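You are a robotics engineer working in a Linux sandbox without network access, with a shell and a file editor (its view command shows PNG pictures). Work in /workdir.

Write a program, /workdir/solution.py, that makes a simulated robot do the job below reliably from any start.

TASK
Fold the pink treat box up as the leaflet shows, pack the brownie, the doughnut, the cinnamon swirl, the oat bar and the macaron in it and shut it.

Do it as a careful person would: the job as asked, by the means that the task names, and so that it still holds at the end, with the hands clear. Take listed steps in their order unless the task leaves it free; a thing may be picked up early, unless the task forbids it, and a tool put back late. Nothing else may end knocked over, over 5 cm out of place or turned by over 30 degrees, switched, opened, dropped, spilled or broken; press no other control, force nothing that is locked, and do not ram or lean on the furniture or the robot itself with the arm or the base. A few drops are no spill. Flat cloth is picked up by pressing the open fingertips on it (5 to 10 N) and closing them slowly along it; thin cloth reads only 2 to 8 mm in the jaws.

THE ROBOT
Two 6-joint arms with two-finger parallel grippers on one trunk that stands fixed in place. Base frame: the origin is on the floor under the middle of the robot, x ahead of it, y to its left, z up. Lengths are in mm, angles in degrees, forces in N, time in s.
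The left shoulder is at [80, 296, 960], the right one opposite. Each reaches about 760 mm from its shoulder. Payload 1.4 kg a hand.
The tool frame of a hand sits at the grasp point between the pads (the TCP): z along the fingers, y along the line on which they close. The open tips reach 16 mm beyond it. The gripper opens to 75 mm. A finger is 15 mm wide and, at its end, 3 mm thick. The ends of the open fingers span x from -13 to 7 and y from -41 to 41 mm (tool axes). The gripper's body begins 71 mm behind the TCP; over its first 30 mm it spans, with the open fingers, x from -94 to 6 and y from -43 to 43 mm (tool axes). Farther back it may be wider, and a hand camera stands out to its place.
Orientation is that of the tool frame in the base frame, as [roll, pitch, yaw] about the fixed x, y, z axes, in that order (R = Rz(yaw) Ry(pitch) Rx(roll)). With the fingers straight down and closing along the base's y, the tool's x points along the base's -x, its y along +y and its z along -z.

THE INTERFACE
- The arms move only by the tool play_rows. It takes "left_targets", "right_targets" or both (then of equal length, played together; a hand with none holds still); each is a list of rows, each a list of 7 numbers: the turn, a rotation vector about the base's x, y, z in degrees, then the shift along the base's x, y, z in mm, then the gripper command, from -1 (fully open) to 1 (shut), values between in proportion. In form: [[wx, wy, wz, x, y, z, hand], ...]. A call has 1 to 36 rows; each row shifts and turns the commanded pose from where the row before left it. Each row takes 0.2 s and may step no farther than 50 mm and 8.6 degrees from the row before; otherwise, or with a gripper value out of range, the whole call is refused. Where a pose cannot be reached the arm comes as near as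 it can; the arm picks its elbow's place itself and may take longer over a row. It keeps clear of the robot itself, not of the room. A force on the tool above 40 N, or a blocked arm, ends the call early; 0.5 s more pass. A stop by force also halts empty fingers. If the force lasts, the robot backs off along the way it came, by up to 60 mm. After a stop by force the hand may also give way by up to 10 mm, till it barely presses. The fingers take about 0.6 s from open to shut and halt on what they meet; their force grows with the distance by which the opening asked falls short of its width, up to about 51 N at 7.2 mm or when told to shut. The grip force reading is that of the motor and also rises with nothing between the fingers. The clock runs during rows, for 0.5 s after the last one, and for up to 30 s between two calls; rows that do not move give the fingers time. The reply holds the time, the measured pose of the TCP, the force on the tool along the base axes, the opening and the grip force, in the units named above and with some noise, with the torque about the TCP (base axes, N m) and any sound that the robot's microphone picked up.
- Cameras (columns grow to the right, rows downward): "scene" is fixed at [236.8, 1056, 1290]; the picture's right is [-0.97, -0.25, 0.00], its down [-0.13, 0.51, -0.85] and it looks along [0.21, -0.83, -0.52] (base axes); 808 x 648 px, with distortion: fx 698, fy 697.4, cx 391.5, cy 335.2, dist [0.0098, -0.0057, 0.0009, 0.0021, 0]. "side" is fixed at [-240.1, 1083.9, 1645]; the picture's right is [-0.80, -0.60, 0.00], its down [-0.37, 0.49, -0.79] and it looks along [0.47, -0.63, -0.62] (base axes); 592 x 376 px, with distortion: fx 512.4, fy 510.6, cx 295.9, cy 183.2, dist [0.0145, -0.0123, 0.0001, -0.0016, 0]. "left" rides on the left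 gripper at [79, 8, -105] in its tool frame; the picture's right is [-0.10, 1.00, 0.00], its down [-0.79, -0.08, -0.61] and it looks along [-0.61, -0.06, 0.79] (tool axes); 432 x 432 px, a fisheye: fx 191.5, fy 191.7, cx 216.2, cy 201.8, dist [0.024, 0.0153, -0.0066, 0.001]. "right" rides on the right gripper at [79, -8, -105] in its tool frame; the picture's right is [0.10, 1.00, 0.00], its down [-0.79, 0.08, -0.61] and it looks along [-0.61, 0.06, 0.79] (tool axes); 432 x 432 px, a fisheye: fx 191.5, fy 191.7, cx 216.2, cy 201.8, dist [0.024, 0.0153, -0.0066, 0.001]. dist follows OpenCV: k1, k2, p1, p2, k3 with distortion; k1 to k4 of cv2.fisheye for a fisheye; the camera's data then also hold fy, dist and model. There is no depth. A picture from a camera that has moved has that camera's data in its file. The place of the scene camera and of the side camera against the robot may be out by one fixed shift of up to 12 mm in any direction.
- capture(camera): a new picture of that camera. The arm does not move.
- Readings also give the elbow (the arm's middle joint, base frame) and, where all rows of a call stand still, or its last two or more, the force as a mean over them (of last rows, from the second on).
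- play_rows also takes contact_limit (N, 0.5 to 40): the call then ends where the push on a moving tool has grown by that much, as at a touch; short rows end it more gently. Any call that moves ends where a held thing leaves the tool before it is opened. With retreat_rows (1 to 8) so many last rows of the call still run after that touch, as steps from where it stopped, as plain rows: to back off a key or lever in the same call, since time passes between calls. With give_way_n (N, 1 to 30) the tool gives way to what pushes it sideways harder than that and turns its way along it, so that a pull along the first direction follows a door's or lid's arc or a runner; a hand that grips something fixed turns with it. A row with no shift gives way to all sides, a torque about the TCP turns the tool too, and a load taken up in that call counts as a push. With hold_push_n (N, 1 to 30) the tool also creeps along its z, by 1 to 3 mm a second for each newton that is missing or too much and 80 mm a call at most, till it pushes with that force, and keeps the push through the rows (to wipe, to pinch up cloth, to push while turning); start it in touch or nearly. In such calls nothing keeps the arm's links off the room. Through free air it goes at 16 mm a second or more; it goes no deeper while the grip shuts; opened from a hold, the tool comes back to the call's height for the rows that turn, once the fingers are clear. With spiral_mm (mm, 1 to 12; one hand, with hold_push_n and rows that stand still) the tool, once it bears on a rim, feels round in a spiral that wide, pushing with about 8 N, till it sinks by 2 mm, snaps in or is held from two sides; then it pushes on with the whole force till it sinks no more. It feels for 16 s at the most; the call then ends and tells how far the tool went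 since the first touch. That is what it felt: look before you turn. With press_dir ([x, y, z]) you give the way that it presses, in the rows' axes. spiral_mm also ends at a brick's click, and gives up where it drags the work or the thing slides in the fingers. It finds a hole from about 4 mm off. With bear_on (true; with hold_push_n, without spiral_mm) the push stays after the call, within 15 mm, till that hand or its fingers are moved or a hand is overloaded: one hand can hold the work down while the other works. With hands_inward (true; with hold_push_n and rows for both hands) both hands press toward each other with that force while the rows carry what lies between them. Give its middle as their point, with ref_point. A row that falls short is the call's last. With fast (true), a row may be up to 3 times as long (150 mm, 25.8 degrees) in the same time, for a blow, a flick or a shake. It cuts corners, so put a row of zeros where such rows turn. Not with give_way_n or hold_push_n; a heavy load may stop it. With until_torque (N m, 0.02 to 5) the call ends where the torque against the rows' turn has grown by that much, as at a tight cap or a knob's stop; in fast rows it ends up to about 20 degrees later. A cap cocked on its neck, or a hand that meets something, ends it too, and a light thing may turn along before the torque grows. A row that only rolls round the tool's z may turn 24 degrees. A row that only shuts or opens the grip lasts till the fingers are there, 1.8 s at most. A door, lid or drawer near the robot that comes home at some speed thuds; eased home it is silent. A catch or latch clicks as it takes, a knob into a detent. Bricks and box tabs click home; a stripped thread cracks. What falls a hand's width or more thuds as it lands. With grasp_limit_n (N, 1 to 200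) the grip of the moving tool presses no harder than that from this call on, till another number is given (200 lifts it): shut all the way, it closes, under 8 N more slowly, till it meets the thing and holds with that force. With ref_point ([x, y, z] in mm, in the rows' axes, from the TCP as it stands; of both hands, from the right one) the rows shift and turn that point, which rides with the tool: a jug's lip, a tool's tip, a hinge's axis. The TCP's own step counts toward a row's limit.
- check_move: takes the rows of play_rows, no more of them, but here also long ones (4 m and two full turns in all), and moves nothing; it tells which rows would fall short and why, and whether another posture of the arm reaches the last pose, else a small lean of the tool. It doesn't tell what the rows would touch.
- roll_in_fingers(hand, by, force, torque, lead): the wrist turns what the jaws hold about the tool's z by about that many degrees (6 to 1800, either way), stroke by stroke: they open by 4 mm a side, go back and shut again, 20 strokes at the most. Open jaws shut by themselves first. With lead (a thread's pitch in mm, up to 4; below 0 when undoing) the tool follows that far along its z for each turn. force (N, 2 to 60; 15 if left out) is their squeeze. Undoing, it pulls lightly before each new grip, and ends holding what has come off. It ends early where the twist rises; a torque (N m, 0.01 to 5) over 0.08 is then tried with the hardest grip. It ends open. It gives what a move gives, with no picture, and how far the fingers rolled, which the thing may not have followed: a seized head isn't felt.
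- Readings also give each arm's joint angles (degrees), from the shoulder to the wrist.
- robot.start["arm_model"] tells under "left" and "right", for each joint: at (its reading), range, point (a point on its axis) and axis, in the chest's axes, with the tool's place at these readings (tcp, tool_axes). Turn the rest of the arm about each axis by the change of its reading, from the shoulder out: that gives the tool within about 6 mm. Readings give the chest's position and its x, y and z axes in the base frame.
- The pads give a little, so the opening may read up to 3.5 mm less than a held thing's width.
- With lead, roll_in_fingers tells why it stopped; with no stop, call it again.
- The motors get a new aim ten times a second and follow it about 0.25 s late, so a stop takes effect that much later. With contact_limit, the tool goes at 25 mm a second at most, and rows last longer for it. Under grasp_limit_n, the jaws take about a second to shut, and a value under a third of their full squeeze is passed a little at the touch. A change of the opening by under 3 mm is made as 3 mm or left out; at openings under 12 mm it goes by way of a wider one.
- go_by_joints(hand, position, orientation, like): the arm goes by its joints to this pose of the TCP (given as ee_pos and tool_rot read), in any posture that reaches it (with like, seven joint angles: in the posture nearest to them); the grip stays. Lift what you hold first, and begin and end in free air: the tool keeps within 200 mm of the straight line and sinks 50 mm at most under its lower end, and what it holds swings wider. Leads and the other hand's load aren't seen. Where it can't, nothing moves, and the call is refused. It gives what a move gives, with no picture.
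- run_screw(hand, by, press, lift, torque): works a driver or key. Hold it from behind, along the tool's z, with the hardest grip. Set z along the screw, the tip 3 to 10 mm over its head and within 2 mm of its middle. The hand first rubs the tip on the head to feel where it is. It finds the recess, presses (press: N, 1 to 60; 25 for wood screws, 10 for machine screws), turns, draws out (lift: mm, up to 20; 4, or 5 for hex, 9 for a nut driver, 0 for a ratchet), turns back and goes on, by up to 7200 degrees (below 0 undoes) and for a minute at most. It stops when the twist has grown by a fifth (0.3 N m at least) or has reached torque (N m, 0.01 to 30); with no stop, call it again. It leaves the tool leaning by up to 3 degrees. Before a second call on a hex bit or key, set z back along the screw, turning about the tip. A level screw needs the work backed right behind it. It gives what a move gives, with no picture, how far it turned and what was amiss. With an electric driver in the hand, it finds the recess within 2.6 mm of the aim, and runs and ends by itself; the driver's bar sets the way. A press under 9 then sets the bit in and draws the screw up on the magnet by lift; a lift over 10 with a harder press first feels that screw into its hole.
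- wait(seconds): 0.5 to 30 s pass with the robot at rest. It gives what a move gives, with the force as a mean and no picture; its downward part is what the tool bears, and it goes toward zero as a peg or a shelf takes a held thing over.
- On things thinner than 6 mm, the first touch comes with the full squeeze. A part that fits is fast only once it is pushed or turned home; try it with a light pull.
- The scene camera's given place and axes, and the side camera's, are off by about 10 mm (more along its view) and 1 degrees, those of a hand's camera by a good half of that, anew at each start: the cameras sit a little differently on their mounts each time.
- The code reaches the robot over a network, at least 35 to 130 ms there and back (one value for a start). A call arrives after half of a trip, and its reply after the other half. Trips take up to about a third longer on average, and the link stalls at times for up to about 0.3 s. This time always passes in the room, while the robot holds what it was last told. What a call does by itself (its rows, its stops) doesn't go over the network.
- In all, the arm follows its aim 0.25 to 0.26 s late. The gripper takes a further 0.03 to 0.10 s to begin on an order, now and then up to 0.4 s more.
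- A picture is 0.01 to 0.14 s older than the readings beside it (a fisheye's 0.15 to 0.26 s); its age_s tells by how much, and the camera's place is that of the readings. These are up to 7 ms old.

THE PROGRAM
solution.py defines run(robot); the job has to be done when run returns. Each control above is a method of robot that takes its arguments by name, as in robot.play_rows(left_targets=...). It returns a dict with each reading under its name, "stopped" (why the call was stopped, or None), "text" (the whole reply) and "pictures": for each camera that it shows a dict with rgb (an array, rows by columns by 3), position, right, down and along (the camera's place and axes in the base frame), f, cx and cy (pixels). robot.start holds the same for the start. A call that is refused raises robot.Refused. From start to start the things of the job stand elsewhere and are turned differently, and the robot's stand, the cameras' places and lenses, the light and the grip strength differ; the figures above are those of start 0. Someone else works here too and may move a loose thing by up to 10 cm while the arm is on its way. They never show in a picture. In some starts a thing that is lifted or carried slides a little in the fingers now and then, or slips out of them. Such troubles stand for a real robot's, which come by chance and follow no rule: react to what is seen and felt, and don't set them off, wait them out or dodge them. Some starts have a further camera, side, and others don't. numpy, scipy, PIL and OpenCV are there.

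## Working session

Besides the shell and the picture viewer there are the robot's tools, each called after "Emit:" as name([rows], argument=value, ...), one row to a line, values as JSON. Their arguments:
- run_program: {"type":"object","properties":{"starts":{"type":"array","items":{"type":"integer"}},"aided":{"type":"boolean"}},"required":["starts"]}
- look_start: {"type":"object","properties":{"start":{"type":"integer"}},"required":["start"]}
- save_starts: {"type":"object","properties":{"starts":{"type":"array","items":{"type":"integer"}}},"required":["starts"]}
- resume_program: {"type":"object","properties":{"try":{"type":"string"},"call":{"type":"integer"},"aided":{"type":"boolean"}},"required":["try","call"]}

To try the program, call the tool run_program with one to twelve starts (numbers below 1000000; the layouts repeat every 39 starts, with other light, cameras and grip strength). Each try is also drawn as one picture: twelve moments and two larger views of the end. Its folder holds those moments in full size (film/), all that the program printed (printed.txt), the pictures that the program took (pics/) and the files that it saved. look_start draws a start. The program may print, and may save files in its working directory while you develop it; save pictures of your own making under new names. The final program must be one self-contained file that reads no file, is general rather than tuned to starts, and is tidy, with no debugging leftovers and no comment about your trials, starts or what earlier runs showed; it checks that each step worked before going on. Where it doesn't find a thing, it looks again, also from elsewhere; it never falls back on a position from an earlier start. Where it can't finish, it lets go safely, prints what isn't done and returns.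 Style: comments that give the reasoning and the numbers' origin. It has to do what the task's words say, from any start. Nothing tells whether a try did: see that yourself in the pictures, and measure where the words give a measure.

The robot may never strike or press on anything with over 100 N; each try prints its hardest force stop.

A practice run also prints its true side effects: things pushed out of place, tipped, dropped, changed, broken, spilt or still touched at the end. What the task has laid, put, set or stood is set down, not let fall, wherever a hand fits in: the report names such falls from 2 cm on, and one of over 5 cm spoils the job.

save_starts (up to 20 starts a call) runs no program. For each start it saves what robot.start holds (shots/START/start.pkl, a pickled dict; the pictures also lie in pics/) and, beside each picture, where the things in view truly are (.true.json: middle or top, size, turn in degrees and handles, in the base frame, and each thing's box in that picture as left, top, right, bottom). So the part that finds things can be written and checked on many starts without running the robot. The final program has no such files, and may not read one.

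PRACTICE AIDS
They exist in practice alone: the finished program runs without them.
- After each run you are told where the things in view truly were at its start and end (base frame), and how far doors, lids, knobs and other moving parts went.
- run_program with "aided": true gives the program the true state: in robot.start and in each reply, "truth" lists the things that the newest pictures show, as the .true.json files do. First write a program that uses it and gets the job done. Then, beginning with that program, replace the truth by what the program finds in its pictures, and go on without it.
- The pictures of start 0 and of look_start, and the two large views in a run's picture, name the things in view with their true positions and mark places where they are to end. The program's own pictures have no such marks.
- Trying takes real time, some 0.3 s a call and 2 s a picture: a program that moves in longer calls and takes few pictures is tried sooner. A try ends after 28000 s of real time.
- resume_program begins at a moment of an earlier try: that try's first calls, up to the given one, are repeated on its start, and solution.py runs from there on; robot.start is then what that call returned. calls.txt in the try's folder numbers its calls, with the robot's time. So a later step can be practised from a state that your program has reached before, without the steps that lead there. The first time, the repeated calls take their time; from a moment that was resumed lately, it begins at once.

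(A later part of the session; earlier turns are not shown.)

Emit:
run_program(starts=[52,58,59,60,62,63,65,68], aided=true)

```text
start 52: the program ran to its end; ended at 1255 s after 762 calls; force stops 0; side effects: none; picture: runs/110_start52/film.png
truly, at the start (base frame, mm): pink treat box middle [366.0, 211.0, 741.0], turned -17.0 degrees; brownie middle [250.0, -27.0, 766.0], turned -92.0 degrees; pink treat box inside top [366.0, 213.0, 743.0], turned -17.0 degrees; doughnut middle [334.0, -36.0, 763.0], turned -96.0 degrees; cinnamon swirl middle [419.0, -45.0, 763.0], turned -56.0 degrees; oat bar middle [262.0, -132.0, 763.0], turned -9.0 degrees; macaron middle [382.0, -145.0, 764.0], turned -96.0 degrees; serving board middle [327.0, -91.0, 746.0], turned -96.0 degrees; pink treat box front wall middle [335.0, 110.0, 741.0], turned to -0.0 degrees (shut 90.0, open 0.0); pink treat box wall top middle [327.0, 82.0, 741.0], turned to -0.0 degrees (shut 90.0, open 0.0); pink treat box left front ear middle [218.0, 146.0, 741.0], turned to -0.0 degrees (shut 90.0, open 0.0); pink treat box inner wall middle [318.0, 53.0, 741.0], turned to -0.0 degrees (shut 90.0, open 0.0); pink treat box left side middle [248.0, 247.0, 741.0], turned to 0.0 degrees (shut 90.0, open 0.0); pink treat box right front ear middle [453.0, 76.0, 741.0], turned to -0.0 degrees (shut 90.0, open 0.0); pink treat box right side middle [484.0, 176.0, 741.0], turned to 0.0 degrees (shut 90.0, open 0.0); pink treat box back wall middle [396.0, 313.0, 741.0], turned to -0.0 degrees (shut 90.0, open 0.0)
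truly, at the end (base frame, mm): pink treat box middle [396.0, 94.0, 741.0], turned -3.0 degrees; brownie middle [350.0, 79.0, 757.0], turned -93.0 degrees; pink treat box inside top [396.0, 96.0, 743.0], turned -3.0 degrees; doughnut middle [346.0, 137.0, 754.0], turned -97.0 degrees; cinnamon swirl middle [454.0, 133.0, 754.0], turned -28.0 degrees; oat bar middle [431.0, 69.0, 754.0], turned -5.0 degrees; macaron middle [400.0, 145.0, 755.0], turned -25.0 degrees; pink treat box left back ear middle [333.0, 174.0, 768.0], turned to 89.5 degrees (shut 90.0, open 0.0); pink treat box back wall middle [400.0, 174.0, 768.0], turned to 87.8 degrees (shut 90.0, open 0.0); pink treat box right back ear middle [467.0, 166.0, 768.0], turned to 89.5 degrees (shut 90.0, open 0.0); serving board middle [327.0, -91.0, 746.0], turned -96.0 degrees; pink treat box lid middle [396.0, 101.0, 792.0], turned to 94.1 degrees (shut 90.0, open 0.0); pink treat box left lid wing middle [307.0, 103.0, 772.0], turned to 98.7 degrees (shut 90.0, open 0.0); pink treat box left side middle [299.0, 100.0, 768.0], turned to 89.6 degrees (shut 90.0, open 0.0); box leaflet middle [705.0, 292.0, 873.0], turned -94.0 degrees; pink treat box right lid wing middle [485.0, 93.0, 772.0], turned to 99.2 degrees (shut 90.0, open 0.0)
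truly, parts that move: pink treat box front wall turns from 90 (shut) to 0 (open) degrees: -0 at the start, -0.1 to 90.6 on the way, 89.5 at the end; pink treat box wall top turns from 90 (shut) to 0 (open) degrees: -0 at the start, -0.1 to 94.1 on the way, 88.9 at the end; pink treat box left front ear turns from 90 (shut) to 0 (open) degrees: -0 at the start, -0.4 to 153.8 on the way, 89.6 at the end; pink treat box inner wall turns from 90 (shut) to 0 (open) degrees: -0 at the start, -0 to 125.7 on the way, 90.3 at the end; pink treat box left side turns from 90 (shut) to 0 (open) degrees: 0 at the start, 0 to 134.3 on the way, 89.6 at the end; pink treat box right front ear turns from 90 (shut) to 0 (open) degrees: -0 at the start, -1.3 to 152.6 on the way, 89.6 at the end; pink treat box right side turns from 90 (shut) to 0 (open) degrees: 0 at the start, 0 to 135.3 on the way, 89.6 at the end; pink treat box back wall turns from 90 (shut) to 0 (open) degrees: -0 at the start, -0.3 to 90.5 on the way, 87.8 at the end

start 58: the program ran to its end; ended at 1348 s after 845 calls; force stops 0; side effects: none; picture: runs/110_start58/film.png
truly, at the start (base frame, mm): pink treat box middle [461.0, 262.0, 741.0], turned 19.0 degrees; brownie middle [427.0, -66.0, 766.0], turned -65.0 degrees; pink treat box inside top [461.0, 264.0, 743.0], turned 19.0 degrees; doughnut middle [506.0, -36.0, 763.0], turned -69.0 degrees; cinnamon swirl middle [585.0, -5.0, 763.0], turned -29.0 degrees; oat bar middle [486.0, -154.0, 763.0], turned 18.0 degrees; macaron middle [598.0, -110.0, 764.0], turned -69.0 degrees; pink treat box left side middle [345.0, 221.0, 741.0], turned to 0.0 degrees (shut 90.0, open 0.0); pink treat box left front ear middle [380.0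, 122.0, 741.0], turned to -0.0 degrees (shut 90.0, open 0.0); pink treat box front wall middle [497.0, 162.0, 741.0], turned to -0.0 degrees (shut 90.0, open 0.0); pink treat box left back ear middle [311.0, 321.0, 741.0], turned to 0.0 degrees (shut 90.0, open 0.0); pink treat box wall top middle [507.0, 134.0, 741.0], turned to -0.0 degrees (shut 90.0, open 0.0); pink treat box inner wall middle [516.0, 107.0, 741.0], turned to -0.0 degrees (shut 90.0, open 0.0); pink treat box back wall middle [426.0, 362.0, 741.0], turned to -0.0 degrees (shut 90.0, open 0.0); serving board middle [524.0, -87.0, 746.0], turned -69.0 degrees; pink treat box left lid wing middle [286.0, 423.0, 741.0], turned to 0.0 degrees (shut 90.0, open 0.0)
truly, at the end (base frame, mm): pink treat box middle [390.0, 85.0, 741.0], turned -2.0 degrees; brownie middle [345.0, 70.0, 757.0], turned -92.0 degrees; pink treat box inside top [390.0, 86.0, 743.0], turned -2.0 degrees; doughnut middle [344.0, 128.0, 754.0], turned -68.0 degrees; cinnamon swirl middle [451.0, 127.0, 754.0], turned 3.0 degrees; oat bar middle [434.0, 64.0, 754.0], turned -2.0 degrees; macaron middle [395.0, 137.0, 755.0], turned 3.0 degrees; pink treat box left back ear middle [325.0, 163.0, 768.0], turned to 89.6 degrees (shut 90.0, open 0.0); pink treat box back wall middle [393.0, 164.0, 768.0], turned to 89.0 degrees (shut 90.0, open 0.0); pink treat box right back ear middle [460.0, 158.0, 768.0], turned to 89.5 degrees (shut 90.0, open 0.0); pink treat box lid middle [390.0, 91.0, 793.0], turned to 92.0 degrees (shut 90.0, open 0.0); pink treat box left lid wing middle [301.0, 91.0, 773.0], turned to 96.1 degrees (shut 90.0, open 0.0); pink treat box left side middle [293.0, 88.0, 768.0], turned to 89.4 degrees (shut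 90.0, open 0.0); pink treat box right lid wing middle [479.0, 85.0, 773.0], turned to 98.6 degrees (shut 90.0, open 0.0); serving board middle [524.0, -87.0, 746.0], turned -69.0 degrees; pink treat box right side middle [487.0, 81.0, 768.0], turned to 89.4 degrees (shut 90.0, open 0.0)
truly, parts that move: pink treat box left side turns from 90 (shut) to 0 (open) degrees: 0 at the start, 0 to 134.1 on the way, 89.4 at the end; pink treat box left front ear turns from 90 (shut) to 0 (open) degrees: -0 at the start, -0.4 to 154.4 on the way, 89.6 at the end; pink treat box front wall turns from 90 (shut) to 0 (open) degrees: -0 at the start, -0.1 to 90.7 on the way, 89.5 at the end; pink treat box left back ear turns from 90 (shut) to 0 (open) degrees: 0 at the start, -0.3 to 154.5 on the way, 89.6 at the end; pink treat box wall top turns from 90 (shut) to 0 (open) degrees: -0 at the start, -0 to 89.7 on the way, 88.4 at the end; pink treat box inner wall turns from 90 (shut) to 0 (open) degrees: -0 at the start, -0 to 125.3 on the way, 90.9 at the end; pink treat box back wall turns from 90 (shut) to 0 (open) degrees: -0 at the start, -0.2 to 90.5 on the way, 89 at the end; pink treat box left lid wing turns from 90 (shut) to 0 (open) degrees: 0 at the start, 0 to 162.3 on the way, 96.1 at the end
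pack treat 2 of 5: right arm: stopped in row 5 (right hand): the held thing left the tool; the commanded pose is now the measured one
pack treat 2 of 5: right arm: stopped in row 2 (right hand): the held thing left the tool; the commanded pose is now the measured one

start 59: the program ran to its end; ended at 1292 s after 783 calls; force stops 1, the hardest at 40 N; side effects: none; picture: runs/110_start59/film.png
truly, at the start (base frame, mm): pink treat box middle [465.0, 209.0, 741.0], turned -27.0 degrees; brownie middle [418.0, -86.0, 766.0], turned -80.0 degrees; pink treat box inside top [466.0, 210.0, 743.0], turned -27.0 degrees; doughnut middle [502.0, -76.0, 763.0], turned -84.0 degrees; cinnamon swirl middle [587.0, -66.0, 763.0], turned -44.0 degrees; oat bar middle [453.0, -185.0, 763.0], turned 3.0 degrees; macaron middle [572.0, -172.0, 764.0], turned -84.0 degrees; pink treat box left front ear middle [308.0, 171.0, 741.0], turned to -0.0 degrees (shut 90.0, open 0.0); pink treat box inner wall middle [390.0, 62.0, 741.0], turned to -0.0 degrees (shut 90.0, open 0.0); pink treat box wall top middle [403.0, 88.0, 741.0], turned to -0.0 degrees (shut 90.0, open 0.0); pink treat box front wall middle [417.0, 115.0, 741.0], turned to -0.0 degrees (shut 90.0, open 0.0); pink treat box left side middle [355.0, 265.0, 741.0], turned to 0.0 degrees (shut 90.0, open 0.0); pink treat box right front ear middle [527.0, 59.0, 741.0], turned to -0.0 degrees (shut 90.0, open 0.0); pink treat box left back ear middle [404.0, 358.0, 741.0], turned to 0.0 degrees (shut 90.0, open 0.0); pink treat box right side middle [575.0, 153.0, 741.0], turned to 0.0 degrees (shut 90.0, open 0.0); pink treat box back wall middle [513.0, 303.0, 741.0], turned to -0.0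 degrees (shut 90.0, open 0.0)
truly, at the end (base frame, mm): pink treat box middle [402.0, 65.0, 741.0], turned -2.0 degrees; brownie middle [358.0, 50.0, 757.0], turned -2.0 degrees; pink treat box inside top [402.0, 67.0, 743.0], turned -2.0 degrees; doughnut middle [355.0, 106.0, 754.0], turned -81.0 degrees; cinnamon swirl middle [463.0, 109.0, 754.0], turned -16.0 degrees; oat bar middle [441.0, 44.0, 754.0], turned -1.0 degrees; macaron middle [404.0, 116.0, 755.0], turned -8.0 degrees; pink treat box left back ear middle [336.0, 143.0, 768.0], turned to 89.5 degrees (shut 90.0, open 0.0); pink treat box back wall middle [404.0, 145.0, 768.0], turned to 88.0 degrees (shut 90.0, open 0.0); pink treat box right back ear middle [471.0, 139.0, 768.0], turned to 89.5 degrees (shut 90.0, open 0.0); serving board middle [507.0, -131.0, 746.0], turned -84.0 degrees; pink treat box lid middle [402.0, 72.0, 793.0], turned to 92.9 degrees (shut 90.0, open 0.0); pink treat box left lid wing middle [312.0, 71.0, 773.0], turned to 96.4 degrees (shut 90.0, open 0.0); pink treat box left side middle [305.0, 67.0, 768.0], turned to 89.4 degrees (shut 90.0, open 0.0); pink treat box left front ear middle [332.0, -9.0, 768.0], turned to 89.6 degrees (shut 90.0, open 0.0); pink treat box wall top middle [400.0, -11.0, 795.0], turned to 88.3 degrees (shut 90.0, open 0.0)
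truly, parts that move: pink treat box left front ear turns from 90 (shut) to 0 (open) degrees: -0 at the start, -0.2 to 154.5 on the way, 89.6 at the end; pink treat box inner wall turns from 90 (shut) to 0 (open) degrees: -0 at the start, -0 to 125.2 on the way, 90.9 at the end; pink treat box wall top turns from 90 (shut) to 0 (open) degrees: -0 at the start, -0.1 to 91.2 on the way, 88.3 at the end; pink treat box front wall turns from 90 (shut) to 0 (open) degrees: -0 at the start, -0.1 to 90.7 on the way, 89.5 at the end; pink treat box left side turns from 90 (shut) to 0 (open) degrees: 0 at the start, 0 to 134.3 on the way, 89.4 at the end; pink treat box right front ear turns from 90 (shut) to 0 (open) degrees: -0 at the start, -0.9 to 153.4 on the way, 89.6 at the end; pink treat box left back ear turns from 90 (shut) to 0 (open) degrees: 0 at the start, -0.7 to 153.3 on the way, 89.5 at the end; pink treat box right side turns from 90 (shut) to 0 (open) degrees: 0 at the start, 0 to 135 on the way, 89.4 at the end

start 60: the program ran to its end; ended at 1332 s after 802 calls; force stops 0; side effects: none; picture: runs/110_start60/film.png
truly, at the start (base frame, mm): pink treat box middle [437.0, 117.0, 741.0], turned 7.0 degrees; brownie middle [404.0, -128.0, 766.0], turned -83.0 degrees; pink treat box inside top [437.0, 119.0, 743.0], turned 7.0 degrees; doughnut middle [489.0, -124.0, 763.0], turned -87.0 degrees; cinnamon swirl middle [574.0, -121.0, 763.0], turned -47.0 degrees; oat bar middle [432.0, -230.0, 763.0], turned 0.0 degrees; macaron middle [552.0, -225.0, 764.0], turned -87.0 degrees; pink treat box left side middle [315.0, 102.0, 741.0], turned to 0.0 degrees (shut 90.0, open 0.0); pink treat box left front ear middle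 [328.0, -2.0, 741.0], turned to -0.0 degrees (shut 90.0, open 0.0); pink treat box left back ear middle [303.0, 206.0, 741.0], turned to 0.0 degrees (shut 90.0, open 0.0); pink treat box front wall middle [450.0, 12.0, 741.0], turned to -0.0 degrees (shut 90.0, open 0.0); pink treat box wall top middle [454.0, -18.0, 741.0], turned to -0.0 degrees (shut 90.0, open 0.0); pink treat box back wall middle [425.0, 222.0, 741.0], turned to -0.0 degrees (shut 90.0, open 0.0); pink treat box inner wall middle [457.0, -47.0, 741.0], turned to -0.0 degrees (shut 90.0, open 0.0); pink treat box left lid wing middle [301.0, 311.0, 741.0], turned to 0.0 degrees (shut 90.0, open 0.0); pink treat box lid middle [412.0, 322.0, 741.0], turned to 0.0 degrees (shut 90.0, open 0.0)
truly, at the end (base frame, mm): pink treat box middle [401.0, 82.0, 741.0], turned -2.0 degrees; brownie middle [357.0, 67.0, 757.0], turned -1.0 degrees; pink treat box inside top [401.0, 84.0, 743.0], turned -2.0 degrees; doughnut middle [355.0, 122.0, 754.0], turned -83.0 degrees; cinnamon swirl middle [461.0, 122.0, 754.0], turned -32.0 degrees; oat bar middle [439.0, 63.0, 754.0], turned -2.0 degrees; macaron middle [406.0, 138.0, 755.0], turned -12.0 degrees; pink treat box left back ear middle [335.0, 160.0, 768.0], turned to 89.5 degrees (shut 90.0, open 0.0); pink treat box back wall middle [403.0, 162.0, 768.0], turned to 87.7 degrees (shut 90.0, open 0.0); serving board middle [490.0, -180.0, 746.0], turned -87.0 degrees; pink treat box right back ear middle [470.0, 156.0, 768.0], turned to 89.5 degrees (shut 90.0, open 0.0); pink treat box left lid wing middle [311.0, 88.0, 773.0], turned to 96.8 degrees (shut 90.0, open 0.0); pink treat box lid middle [401.0, 89.0, 793.0], turned to 93.2 degrees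 (shut 90.0, open 0.0); pink treat box left side middle [304.0, 84.0, 768.0], turned to 89.4 degrees (shut 90.0, open 0.0); pink treat box right lid wing middle [490.0, 84.0, 773.0], turned to 98.7 degrees (shut 90.0, open 0.0); pink treat box right side middle [497.0, 79.0, 768.0], turned to 89.4 degrees (shut 90.0, open 0.0)
truly, parts that move: pink treat box left side turns from 90 (shut) to 0 (open) degrees: 0 at the start, 0 to 135.7 on the way, 89.4 at the end; pink treat box left front ear turns from 90 (shut) to 0 (open) degrees: -0 at the start, -1.7 to 154.3 on the way, 89.6 at the end; pink treat box left back ear turns from 90 (shut) to 0 (open) degrees: 0 at the start, -1.7 to 154 on the way, 89.5 at the end; pink treat box front wall turns from 90 (shut) to 0 (open) degrees: -0 at the start, -0.1 to 90.7 on the way, 89.5 at the end; pink treat box wall top turns from 90 (shut) to 0 (open) degrees: -0 at the start, -0 to 92.3 on the way, 88.4 at the end; pink treat box back wall turns from 90 (shut) to 0 (open) degrees: -0 at the start, -0.5 to 90.5 on the way, 87.7 at the end; pink treat box inner wall turns from 90 (shut) to 0 (open) degrees: -0 at the start, -0 to 125.5 on the way, 90.8 at the end; pink treat box left lid wing turns from 90 (shut) to 0 (open) degrees: 0 at the start, 0 to 163.6 on the way, 96.8 at the end

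start 62: the program ran to its end; ended at 1271 s after 800 calls; force stops 1, the hardest at 40 N; side effects: none; picture: runs/110_start62/film.png
truly, at the start (base frame, mm): pink treat box middle [324.0, 129.0, 741.0], turned -12.0 degrees; brownie middle [307.0, -136.0, 766.0], turned -79.0 degrees; pink treat box inside top [324.0, 130.0, 743.0], turned -12.0 degrees; doughnut middle [391.0, -127.0, 763.0], turned -83.0 degrees; cinnamon swirl middle [476.0, -117.0, 763.0], turned -43.0 degrees; oat bar middle [342.0, -236.0, 763.0], turned 4.0 degrees; macaron middle [461.0, -222.0, 764.0], turned -83.0 degrees; serving board middle [396.0, -182.0, 746.0], turned -83.0 degrees; pink treat box front wall middle [301.0, 25.0, 741.0], turned to -0.0 degrees (shut 90.0, open 0.0); pink treat box wall top middle [295.0, -4.0, 741.0], turned to -0.0 degrees (shut 90.0, open 0.0); pink treat box inner wall middle [289.0, -32.0, 741.0], turned to -0.0 degrees (shut 90.0, open 0.0); pink treat box left front ear middle [181.0, 53.0, 741.0], turned to -0.0 degrees (shut 90.0, open 0.0); pink treat box left side middle [204.0, 155.0, 741.0], turned to 0.0 degrees (shut 90.0, open 0.0); pink treat box right front ear middle [422.0, 0.0, 741.0], turned to -0.0 degrees (shut 90.0, open 0.0); pink treat box right side middle [444.0, 102.0, 741.0], turned to 0.0 degrees (shut 90.0, open 0.0); pink treat box back wall middle [347.0, 232.0, 741.0], turned to -0.0 degrees (shut 90.0, open 0.0)
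truly, at the end (base frame, mm): pink treat box middle [382.0, 93.0, 741.0], turned -2.0 degrees; brownie middle [338.0, 77.0, 757.0], turned -91.0 degrees; pink treat box inside top [382.0, 94.0, 743.0], turned -2.0 degrees; doughnut middle [335.0, 135.0, 754.0], turned -80.0 degrees; cinnamon swirl middle [441.0, 131.0, 754.0], turned -44.0 degrees; oat bar middle [422.0, 71.0, 754.0], turned -2.0 degrees; macaron middle [384.0, 143.0, 755.0], turned 11.0 degrees; serving board middle [396.0, -182.0, 746.0], turned -83.0 degrees; pink treat box left back ear middle [317.0, 170.0, 768.0], turned to 89.5 degrees (shut 90.0, open 0.0); pink treat box back wall middle [384.0, 173.0, 768.0], turned to 87.7 degrees (shut 90.0, open 0.0); pink treat box right back ear middle [452.0, 167.0, 768.0], turned to 89.5 degrees (shut 90.0, open 0.0); pink treat box lid middle [382.0, 100.0, 793.0], turned to 93.3 degrees (shut 90.0, open 0.0); pink treat box left lid wing middle [292.0, 99.0, 773.0], turned to 96.0 degrees (shut 90.0, open 0.0); pink treat box left side middle [286.0, 95.0, 768.0], turned to 89.5 degrees (shut 90.0, open 0.0); red t-shirt middle [423.0, 790.0, 742.0], its own corners (two of the hem, then the upper outer ends) [[189.0, 627.0, 742.0], [194.0, 960.0, 742.0], [542.0, 1040.0, 743.0], [534.0, 535.0, 743.0]], the middle of its top edge [626.0, 786.0, 742.0], 100% lying open; pink treat box right lid wing middle [471.0, 94.0, 773.0], turned to 98.4 degrees (shut 90.0, open 0.0)
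truly, parts that move: pink treat box front wall turns from 90 (shut) to 0 (open) degrees: -0 at the start, -0.1 to 90.8 on the way, 89.5 at the end; pink treat box wall top turns from 90 (shut) to 0 (open) degrees: -0 at the start, -0 to 90.9 on the way, 88 at the end; pink treat box inner wall turns from 90 (shut) to 0 (open) degrees: -0 at the start, -0 to 126.1 on the way, 91.2 at the end; pink treat box left front ear turns from 90 (shut) to 0 (open) degrees: -0 at the start, -0.9 to 149.9 on the way, 89.6 at the end; pink treat box left side turns from 90 (shut) to 0 (open) degrees: 0 at the start, 0 to 134.9 on the way, 89.5 at the end; pink treat box right front ear turns from 90 (shut) to 0 (open) degrees: -0 at the start, -1.4 to 152.2 on the way, 89.6 at the end; pink treat box right side turns from 90 (shut) to 0 (open) degrees: 0 at the start, 0 to 132.9 on the way, 89.3 at the end; pink treat box back wall turns from 90 (shut) to 0 (open) degrees: -0 at the start, -0.6 to 90.5 on the way, 87.7 at the end

start 63: the program ran to its end; ended at 1562 s after 978 calls; force stops 2, the hardest at 40 N; side effects: doughnut was dropped, not set down; doughnut was let fall 7 cm into its place; picture: runs/110_start63/film.png
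truly, at the start (base frame, mm): pink treat box middle [351.0, 296.0, 741.0], turned 15.0 degrees; brownie middle [264.0, -6.0, 766.0], turned -85.0 degrees; pink treat box inside top [351.0, 297.0, 743.0], turned 15.0 degrees; doughnut middle [348.0, -5.0, 763.0], turned -89.0 degrees; cinnamon swirl middle [434.0, -4.0, 763.0], turned -49.0 degrees; oat bar middle [288.0, -109.0, 763.0], turned -2.0 degrees; macaron middle [408.0, -107.0, 764.0], turned -89.0 degrees; pink treat box front wall middle [379.0, 194.0, 741.0], turned to -0.0 degrees (shut 90.0, open 0.0); pink treat box right side middle [470.0, 328.0, 741.0], turned to 0.0 degrees (shut 90.0, open 0.0); pink treat box back wall middle [323.0, 398.0, 741.0], turned to -0.0 degrees (shut 90.0, open 0.0); pink treat box wall top middle [387.0, 165.0, 741.0], turned to -0.0 degrees (shut 90.0, open 0.0); pink treat box left side middle [232.0, 263.0, 741.0], turned to 0.0 degrees (shut 90.0, open 0.0); pink treat box right front ear middle [497.0, 227.0, 741.0], turned to -0.0 degrees (shut 90.0, open 0.0); pink treat box inner wall middle [395.0, 136.0, 741.0], turned to -0.0 degrees (shut 90.0, open 0.0); pink treat box right back ear middle [442.0, 429.0, 741.0], turned to 0.0 degrees (shut 90.0, open 0.0); pink treat box left front ear middle [260.0, 162.0, 741.0], turned to -0.0 degrees (shut 90.0, open 0.0)
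truly, at the end (base frame, mm): pink treat box middle [415.0, 136.0, 741.0], turned 0.0 degrees; brownie middle [373.0, 118.0, 757.0], turned -90.0 degrees; pink treat box inside top [415.0, 138.0, 743.0], turned 0.0 degrees; doughnut middle [367.0, 172.0, 754.0], turned -75.0 degrees; cinnamon swirl middle [462.0, 176.0, 754.0], turned -109.0 degrees; oat bar middle [452.0, 116.0, 754.0], turned 1.0 degrees; macaron middle [415.0, 185.0, 755.0], turned -14.0 degrees; pink treat box lid flap middle [413.0, 404.0, 849.0], turned to 47.0 degrees (shut 90.0, open 0.0); pink treat box left lid wing middle [324.0, 324.0, 816.0], turned to 97.0 degrees (shut 90.0, open 0.0); pink treat box lid middle [414.0, 330.0, 796.0], turned to -1.2 degrees (shut 90.0, open 0.0); pink treat box right lid wing middle [502.0, 325.0, 816.0], turned to 100.2 degrees (shut 90.0, open 0.0); pink treat box left back ear middle [347.0, 212.0, 768.0], turned to 88.4 degrees (shut 90.0, open 0.0); pink treat box back wall middle [415.0, 239.0, 753.0], turned to 26.2 degrees (shut 90.0, open 0.0); pink treat box right back ear middle [482.0, 215.0, 768.0], turned to 85.4 degrees (shut 90.0, open 0.0); pink treat box left side middle [318.0, 135.0, 768.0], turned to 89.3 degrees (shut 90.0, open 0.0); serving board middle [348.0, -60.0, 746.0], turned -89.0 degrees
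truly, parts that move: pink treat box front wall turns from 90 (shut) to 0 (open) degrees: -0 at the start, -0.1 to 92 on the way, 89.5 at the end; pink treat box right side turns from 90 (shut) to 0 (open) degrees: 0 at the start, 0 to 135.7 on the way, 89.1 at the end; pink treat box back wall turns from 90 (shut) to 0 (open) degrees: -0 at the start, -0.2 to 69 on the way, 26.2 at the end; pink treat box wall top turns from 90 (shut) to 0 (open) degrees: -0 at the start, -0.1 to 92.3 on the way, 88.1 at the end; pink treat box left side turns from 90 (shut) to 0 (open) degrees: 0 at the start, 0 to 131.6 on the way, 89.3 at the end; pink treat box right front ear turns from 90 (shut) to 0 (open) degrees: -0 at the start, -1.7 to 151.2 on the way, 89.6 at the end; pink treat box inner wall turns from 90 (shut) to 0 (open) degrees: -0 at the start, -0 to 125.6 on the way, 91.1 at the end; pink treat box right back ear turns from 90 (shut) to 0 (open) degrees: 0 at the start, -1.7 to 155 on the way, 85.4 at the end
pack treat 3 of 5: right arm: stopped in row 7 (right hand): the held thing left the tool; the commanded pose is now the measured one
pack treat 5 of 5: the doughnut is not in sight
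pack treat 5 of 5: the doughnut is not in sight
pack treat 5 of 5: the doughnut is not in sight
pack treat 5 of 5: the doughnut is not in sight
FAIL pack treat 5 of 5

start 65: the program ran to its end; ended at 1311 s after 827 calls; force stops 2, the hardest at 40 N; side effects: none; picture: runs/110_start65/film.png
truly, at the start (base frame, mm): pink treat box middle [437.0, 150.0, 741.0], turned -21.0 degrees; brownie middle [376.0, -141.0, 766.0], turned -89.0 degrees; pink treat box inside top [438.0, 152.0, 743.0], turned -21.0 degrees; doughnut middle [460.0, -145.0, 763.0], turned -93.0 degrees; cinnamon swirl middle [546.0, -150.0, 763.0], turned -53.0 degrees; oat bar middle [394.0, -245.0, 763.0], turned -6.0 degrees; macaron middle [514.0, -251.0, 764.0], turned -93.0 degrees; pink treat box left front ear middle [285.0, 96.0, 741.0], turned to -0.0 degrees (shut 90.0, open 0.0); pink treat box front wall middle [399.0, 52.0, 741.0], turned to -0.0 degrees (shut 90.0, open 0.0); pink treat box wall top middle [389.0, 24.0, 741.0], turned to -0.0 degrees (shut 90.0, open 0.0); pink treat box inner wall middle [378.0, -4.0, 741.0], turned to -0.0 degrees (shut 90.0, open 0.0); pink treat box left side middle [322.0, 194.0, 741.0], turned to 0.0 degrees (shut 90.0, open 0.0); pink treat box right front ear middle [514.0, 8.0, 741.0], turned to -0.0 degrees (shut 90.0, open 0.0); serving board middle [456.0, -200.0, 746.0], turned -93.0 degrees; pink treat box left back ear middle [360.0, 292.0, 741.0], turned to 0.0 degrees (shut 90.0, open 0.0); pink treat box back wall middle [475.0, 249.0, 741.0], turned to -0.0 degrees (shut 90.0, open 0.0)
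truly, at the end (base frame, mm): pink treat box middle [406.0, 91.0, 741.0], turned -3.0 degrees; brownie middle [362.0, 78.0, 757.0], turned -3.0 degrees; pink treat box inside top [406.0, 93.0, 743.0], turned -3.0 degrees; doughnut middle [359.0, 135.0, 754.0], turned -93.0 degrees; cinnamon swirl middle [468.0, 131.0, 754.0], turned -54.0 degrees; oat bar middle [442.0, 71.0, 754.0], turned -3.0 degrees; macaron middle [410.0, 143.0, 755.0], turned -20.0 degrees; serving board middle [456.0, -200.0, 746.0], turned -93.0 degrees; pink treat box left back ear middle [342.0, 171.0, 768.0], turned to 89.5 degrees (shut 90.0, open 0.0); pink treat box back wall middle [410.0, 172.0, 768.0], turned to 87.7 degrees (shut 90.0, open 0.0); pink treat box right back ear middle [477.0, 164.0, 768.0], turned to 89.5 degrees (shut 90.0, open 0.0); pink treat box lid middle [406.0, 98.0, 793.0], turned to 93.3 degrees (shut 90.0, open 0.0); pink treat box left lid wing middle [317.0, 100.0, 773.0], turned to 96.5 degrees (shut 90.0, open 0.0); pink treat box left side middle [309.0, 96.0, 768.0], turned to 89.5 degrees (shut 90.0, open 0.0); pink treat box right lid wing middle [495.0, 91.0, 773.0], turned to 99.0 degrees (shut 90.0, open 0.0); pink treat box right side middle [503.0, 87.0, 768.0], turned to 89.6 degrees (shut 90.0, open 0.0)
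truly, parts that move: pink treat box left front ear turns from 90 (shut) to 0 (open) degrees: -0 at the start, -0.2 to 153.6 on the way, 89.6 at the end; pink treat box front wall turns from 90 (shut) to 0 (open) degrees: -0 at the start, -0.1 to 90.7 on the way, 89.5 at the end; pink treat box wall top turns from 90 (shut) to 0 (open) degrees: -0 at the start, -0.1 to 93.8 on the way, 88.5 at the end; pink treat box inner wall turns from 90 (shut) to 0 (open) degrees: -0 at the start, -0 to 124.1 on the way, 90.7 at the end; pink treat box left side turns from 90 (shut) to 0 (open) degrees: 0 at the start, 0 to 134.2 on the way, 89.5 at the end; pink treat box right front ear turns from 90 (shut) to 0 (open) degrees: -0 at the start, -1.1 to 153.6 on the way, 89.6 at the end; pink treat box left back ear turns from 90 (shut) to 0 (open) degrees: 0 at the start, -0.4 to 150.4 on the way, 89.5 at the end; pink treat box back wall turns from 90 (shut) to 0 (open) degrees: -0 at the start, -0.8 to 90.5 on the way, 87.7 at the end
pack treat 4 of 5: right arm: stopped in row 5 (right hand): the held thing left the tool; the commanded pose is now the measured one

start 68: the program ran to its end; ended at 1291 s after 781 calls; force stops 1, the hardest at 40 N; side effects: none; picture: runs/110_start68/film.png
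truly, at the start (base frame, mm): pink treat box middle [403.0, 165.0, 741.0], turned 7.0 degrees; brownie middle [378.0, -80.0, 766.0], turned -90.0 degrees; pink treat box inside top [403.0, 166.0, 743.0], turned 7.0 degrees; doughnut middle [462.0, -85.0, 763.0], turned -94.0 degrees; cinnamon swirl middle [547.0, -91.0, 763.0], turned -54.0 degrees; oat bar middle [394.0, -184.0, 763.0], turned -7.0 degrees; macaron middle [514.0, -192.0, 764.0], turned -94.0 degrees; pink treat box left side middle [281.0, 150.0, 741.0], turned to 0.0 degrees (shut 90.0, open 0.0); pink treat box left front ear middle [294.0, 46.0, 741.0], turned to -0.0 degrees (shut 90.0, open 0.0); pink treat box front wall middle [416.0, 60.0, 741.0], turned to -0.0 degrees (shut 90.0, open 0.0); pink treat box wall top middle [420.0, 30.0, 741.0], turned to -0.0 degrees (shut 90.0, open 0.0); pink treat box inner wall middle [423.0, 1.0, 741.0], turned to -0.0 degrees (shut 90.0, open 0.0); serving board middle [457.0, -140.0, 746.0], turned -94.0 degrees; pink treat box left back ear middle [269.0, 254.0, 741.0], turned to 0.0 degrees (shut 90.0, open 0.0); pink treat box back wall middle [391.0, 270.0, 741.0], turned to -0.0 degrees (shut 90.0, open 0.0); pink treat box right side middle [526.0, 179.0, 741.0], turned to 0.0 degrees (shut 90.0, open 0.0)
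truly, at the end (base frame, mm): pink treat box middle [399.0, 80.0, 741.0], turned -3.0 degrees; brownie middle [354.0, 67.0, 757.0], turned -3.0 degrees; pink treat box inside top [400.0, 82.0, 743.0], turned -3.0 degrees; doughnut middle [354.0, 126.0, 754.0], turned -97.0 degrees; cinnamon swirl middle [457.0, 121.0, 754.0], turned -27.0 degrees; oat bar middle [442.0, 62.0, 754.0], turned -3.0 degrees; macaron middle [406.0, 134.0, 755.0], turned -25.0 degrees; pink treat box left back ear middle [336.0, 159.0, 768.0], turned to 90.7 degrees (shut 90.0, open 0.0); pink treat box back wall middle [403.0, 160.0, 768.0], turned to 89.4 degrees (shut 90.0, open 0.0); serving board middle [457.0, -140.0, 746.0], turned -94.0 degrees; pink treat box right back ear middle [471.0, 153.0, 768.0], turned to 89.6 degrees (shut 90.0, open 0.0); pink treat box lid middle [400.0, 86.0, 792.0], turned to 92.2 degrees (shut 90.0, open 0.0); box leaflet middle [694.0, 315.0, 873.0], turned -81.0 degrees; pink treat box left lid wing middle [309.0, 88.0, 772.0], turned to 94.8 degrees (shut 90.0, open 0.0); pink treat box left side middle [303.0, 85.0, 768.0], turned to 89.5 degrees (shut 90.0, open 0.0); pink treat box wall top middle [396.0, 5.0, 795.0], turned to 87.9 degrees (shut 90.0, open 0.0)
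truly, parts that move: pink treat box left side turns from 90 (shut) to 0 (open) degrees: 0 at the start, 0 to 134.4 on the way, 89.5 at the end; pink treat box left front ear turns from 90 (shut) to 0 (open) degrees: -0 at the start, -0.4 to 152.4 on the way, 89.6 at the end; pink treat box front wall turns from 90 (shut) to 0 (open) degrees: -0 at the start, -0.1 to 90.7 on the way, 89.5 at the end; pink treat box wall top turns from 90 (shut) to 0 (open) degrees: -0 at the start, -0 to 89.3 on the way, 87.9 at the end; pink treat box inner wall turns from 90 (shut) to 0 (open) degrees: -0 at the start, -0 to 125.6 on the way, 91.3 at the end; pink treat box left back ear turns from 90 (shut) to 0 (open) degrees: 0 at the start, -0.5 to 154.1 on the way, 90.7 at the end; pink treat box back wall turns from 90 (shut) to 0 (open) degrees: -0 at the start, -0.5 to 90.5 on the way, 89.4 at the end; pink treat box right side turns from 90 (shut) to 0 (open) degrees: 0 at the start, 0 to 135.1 on the way, 89.5 at the end
```

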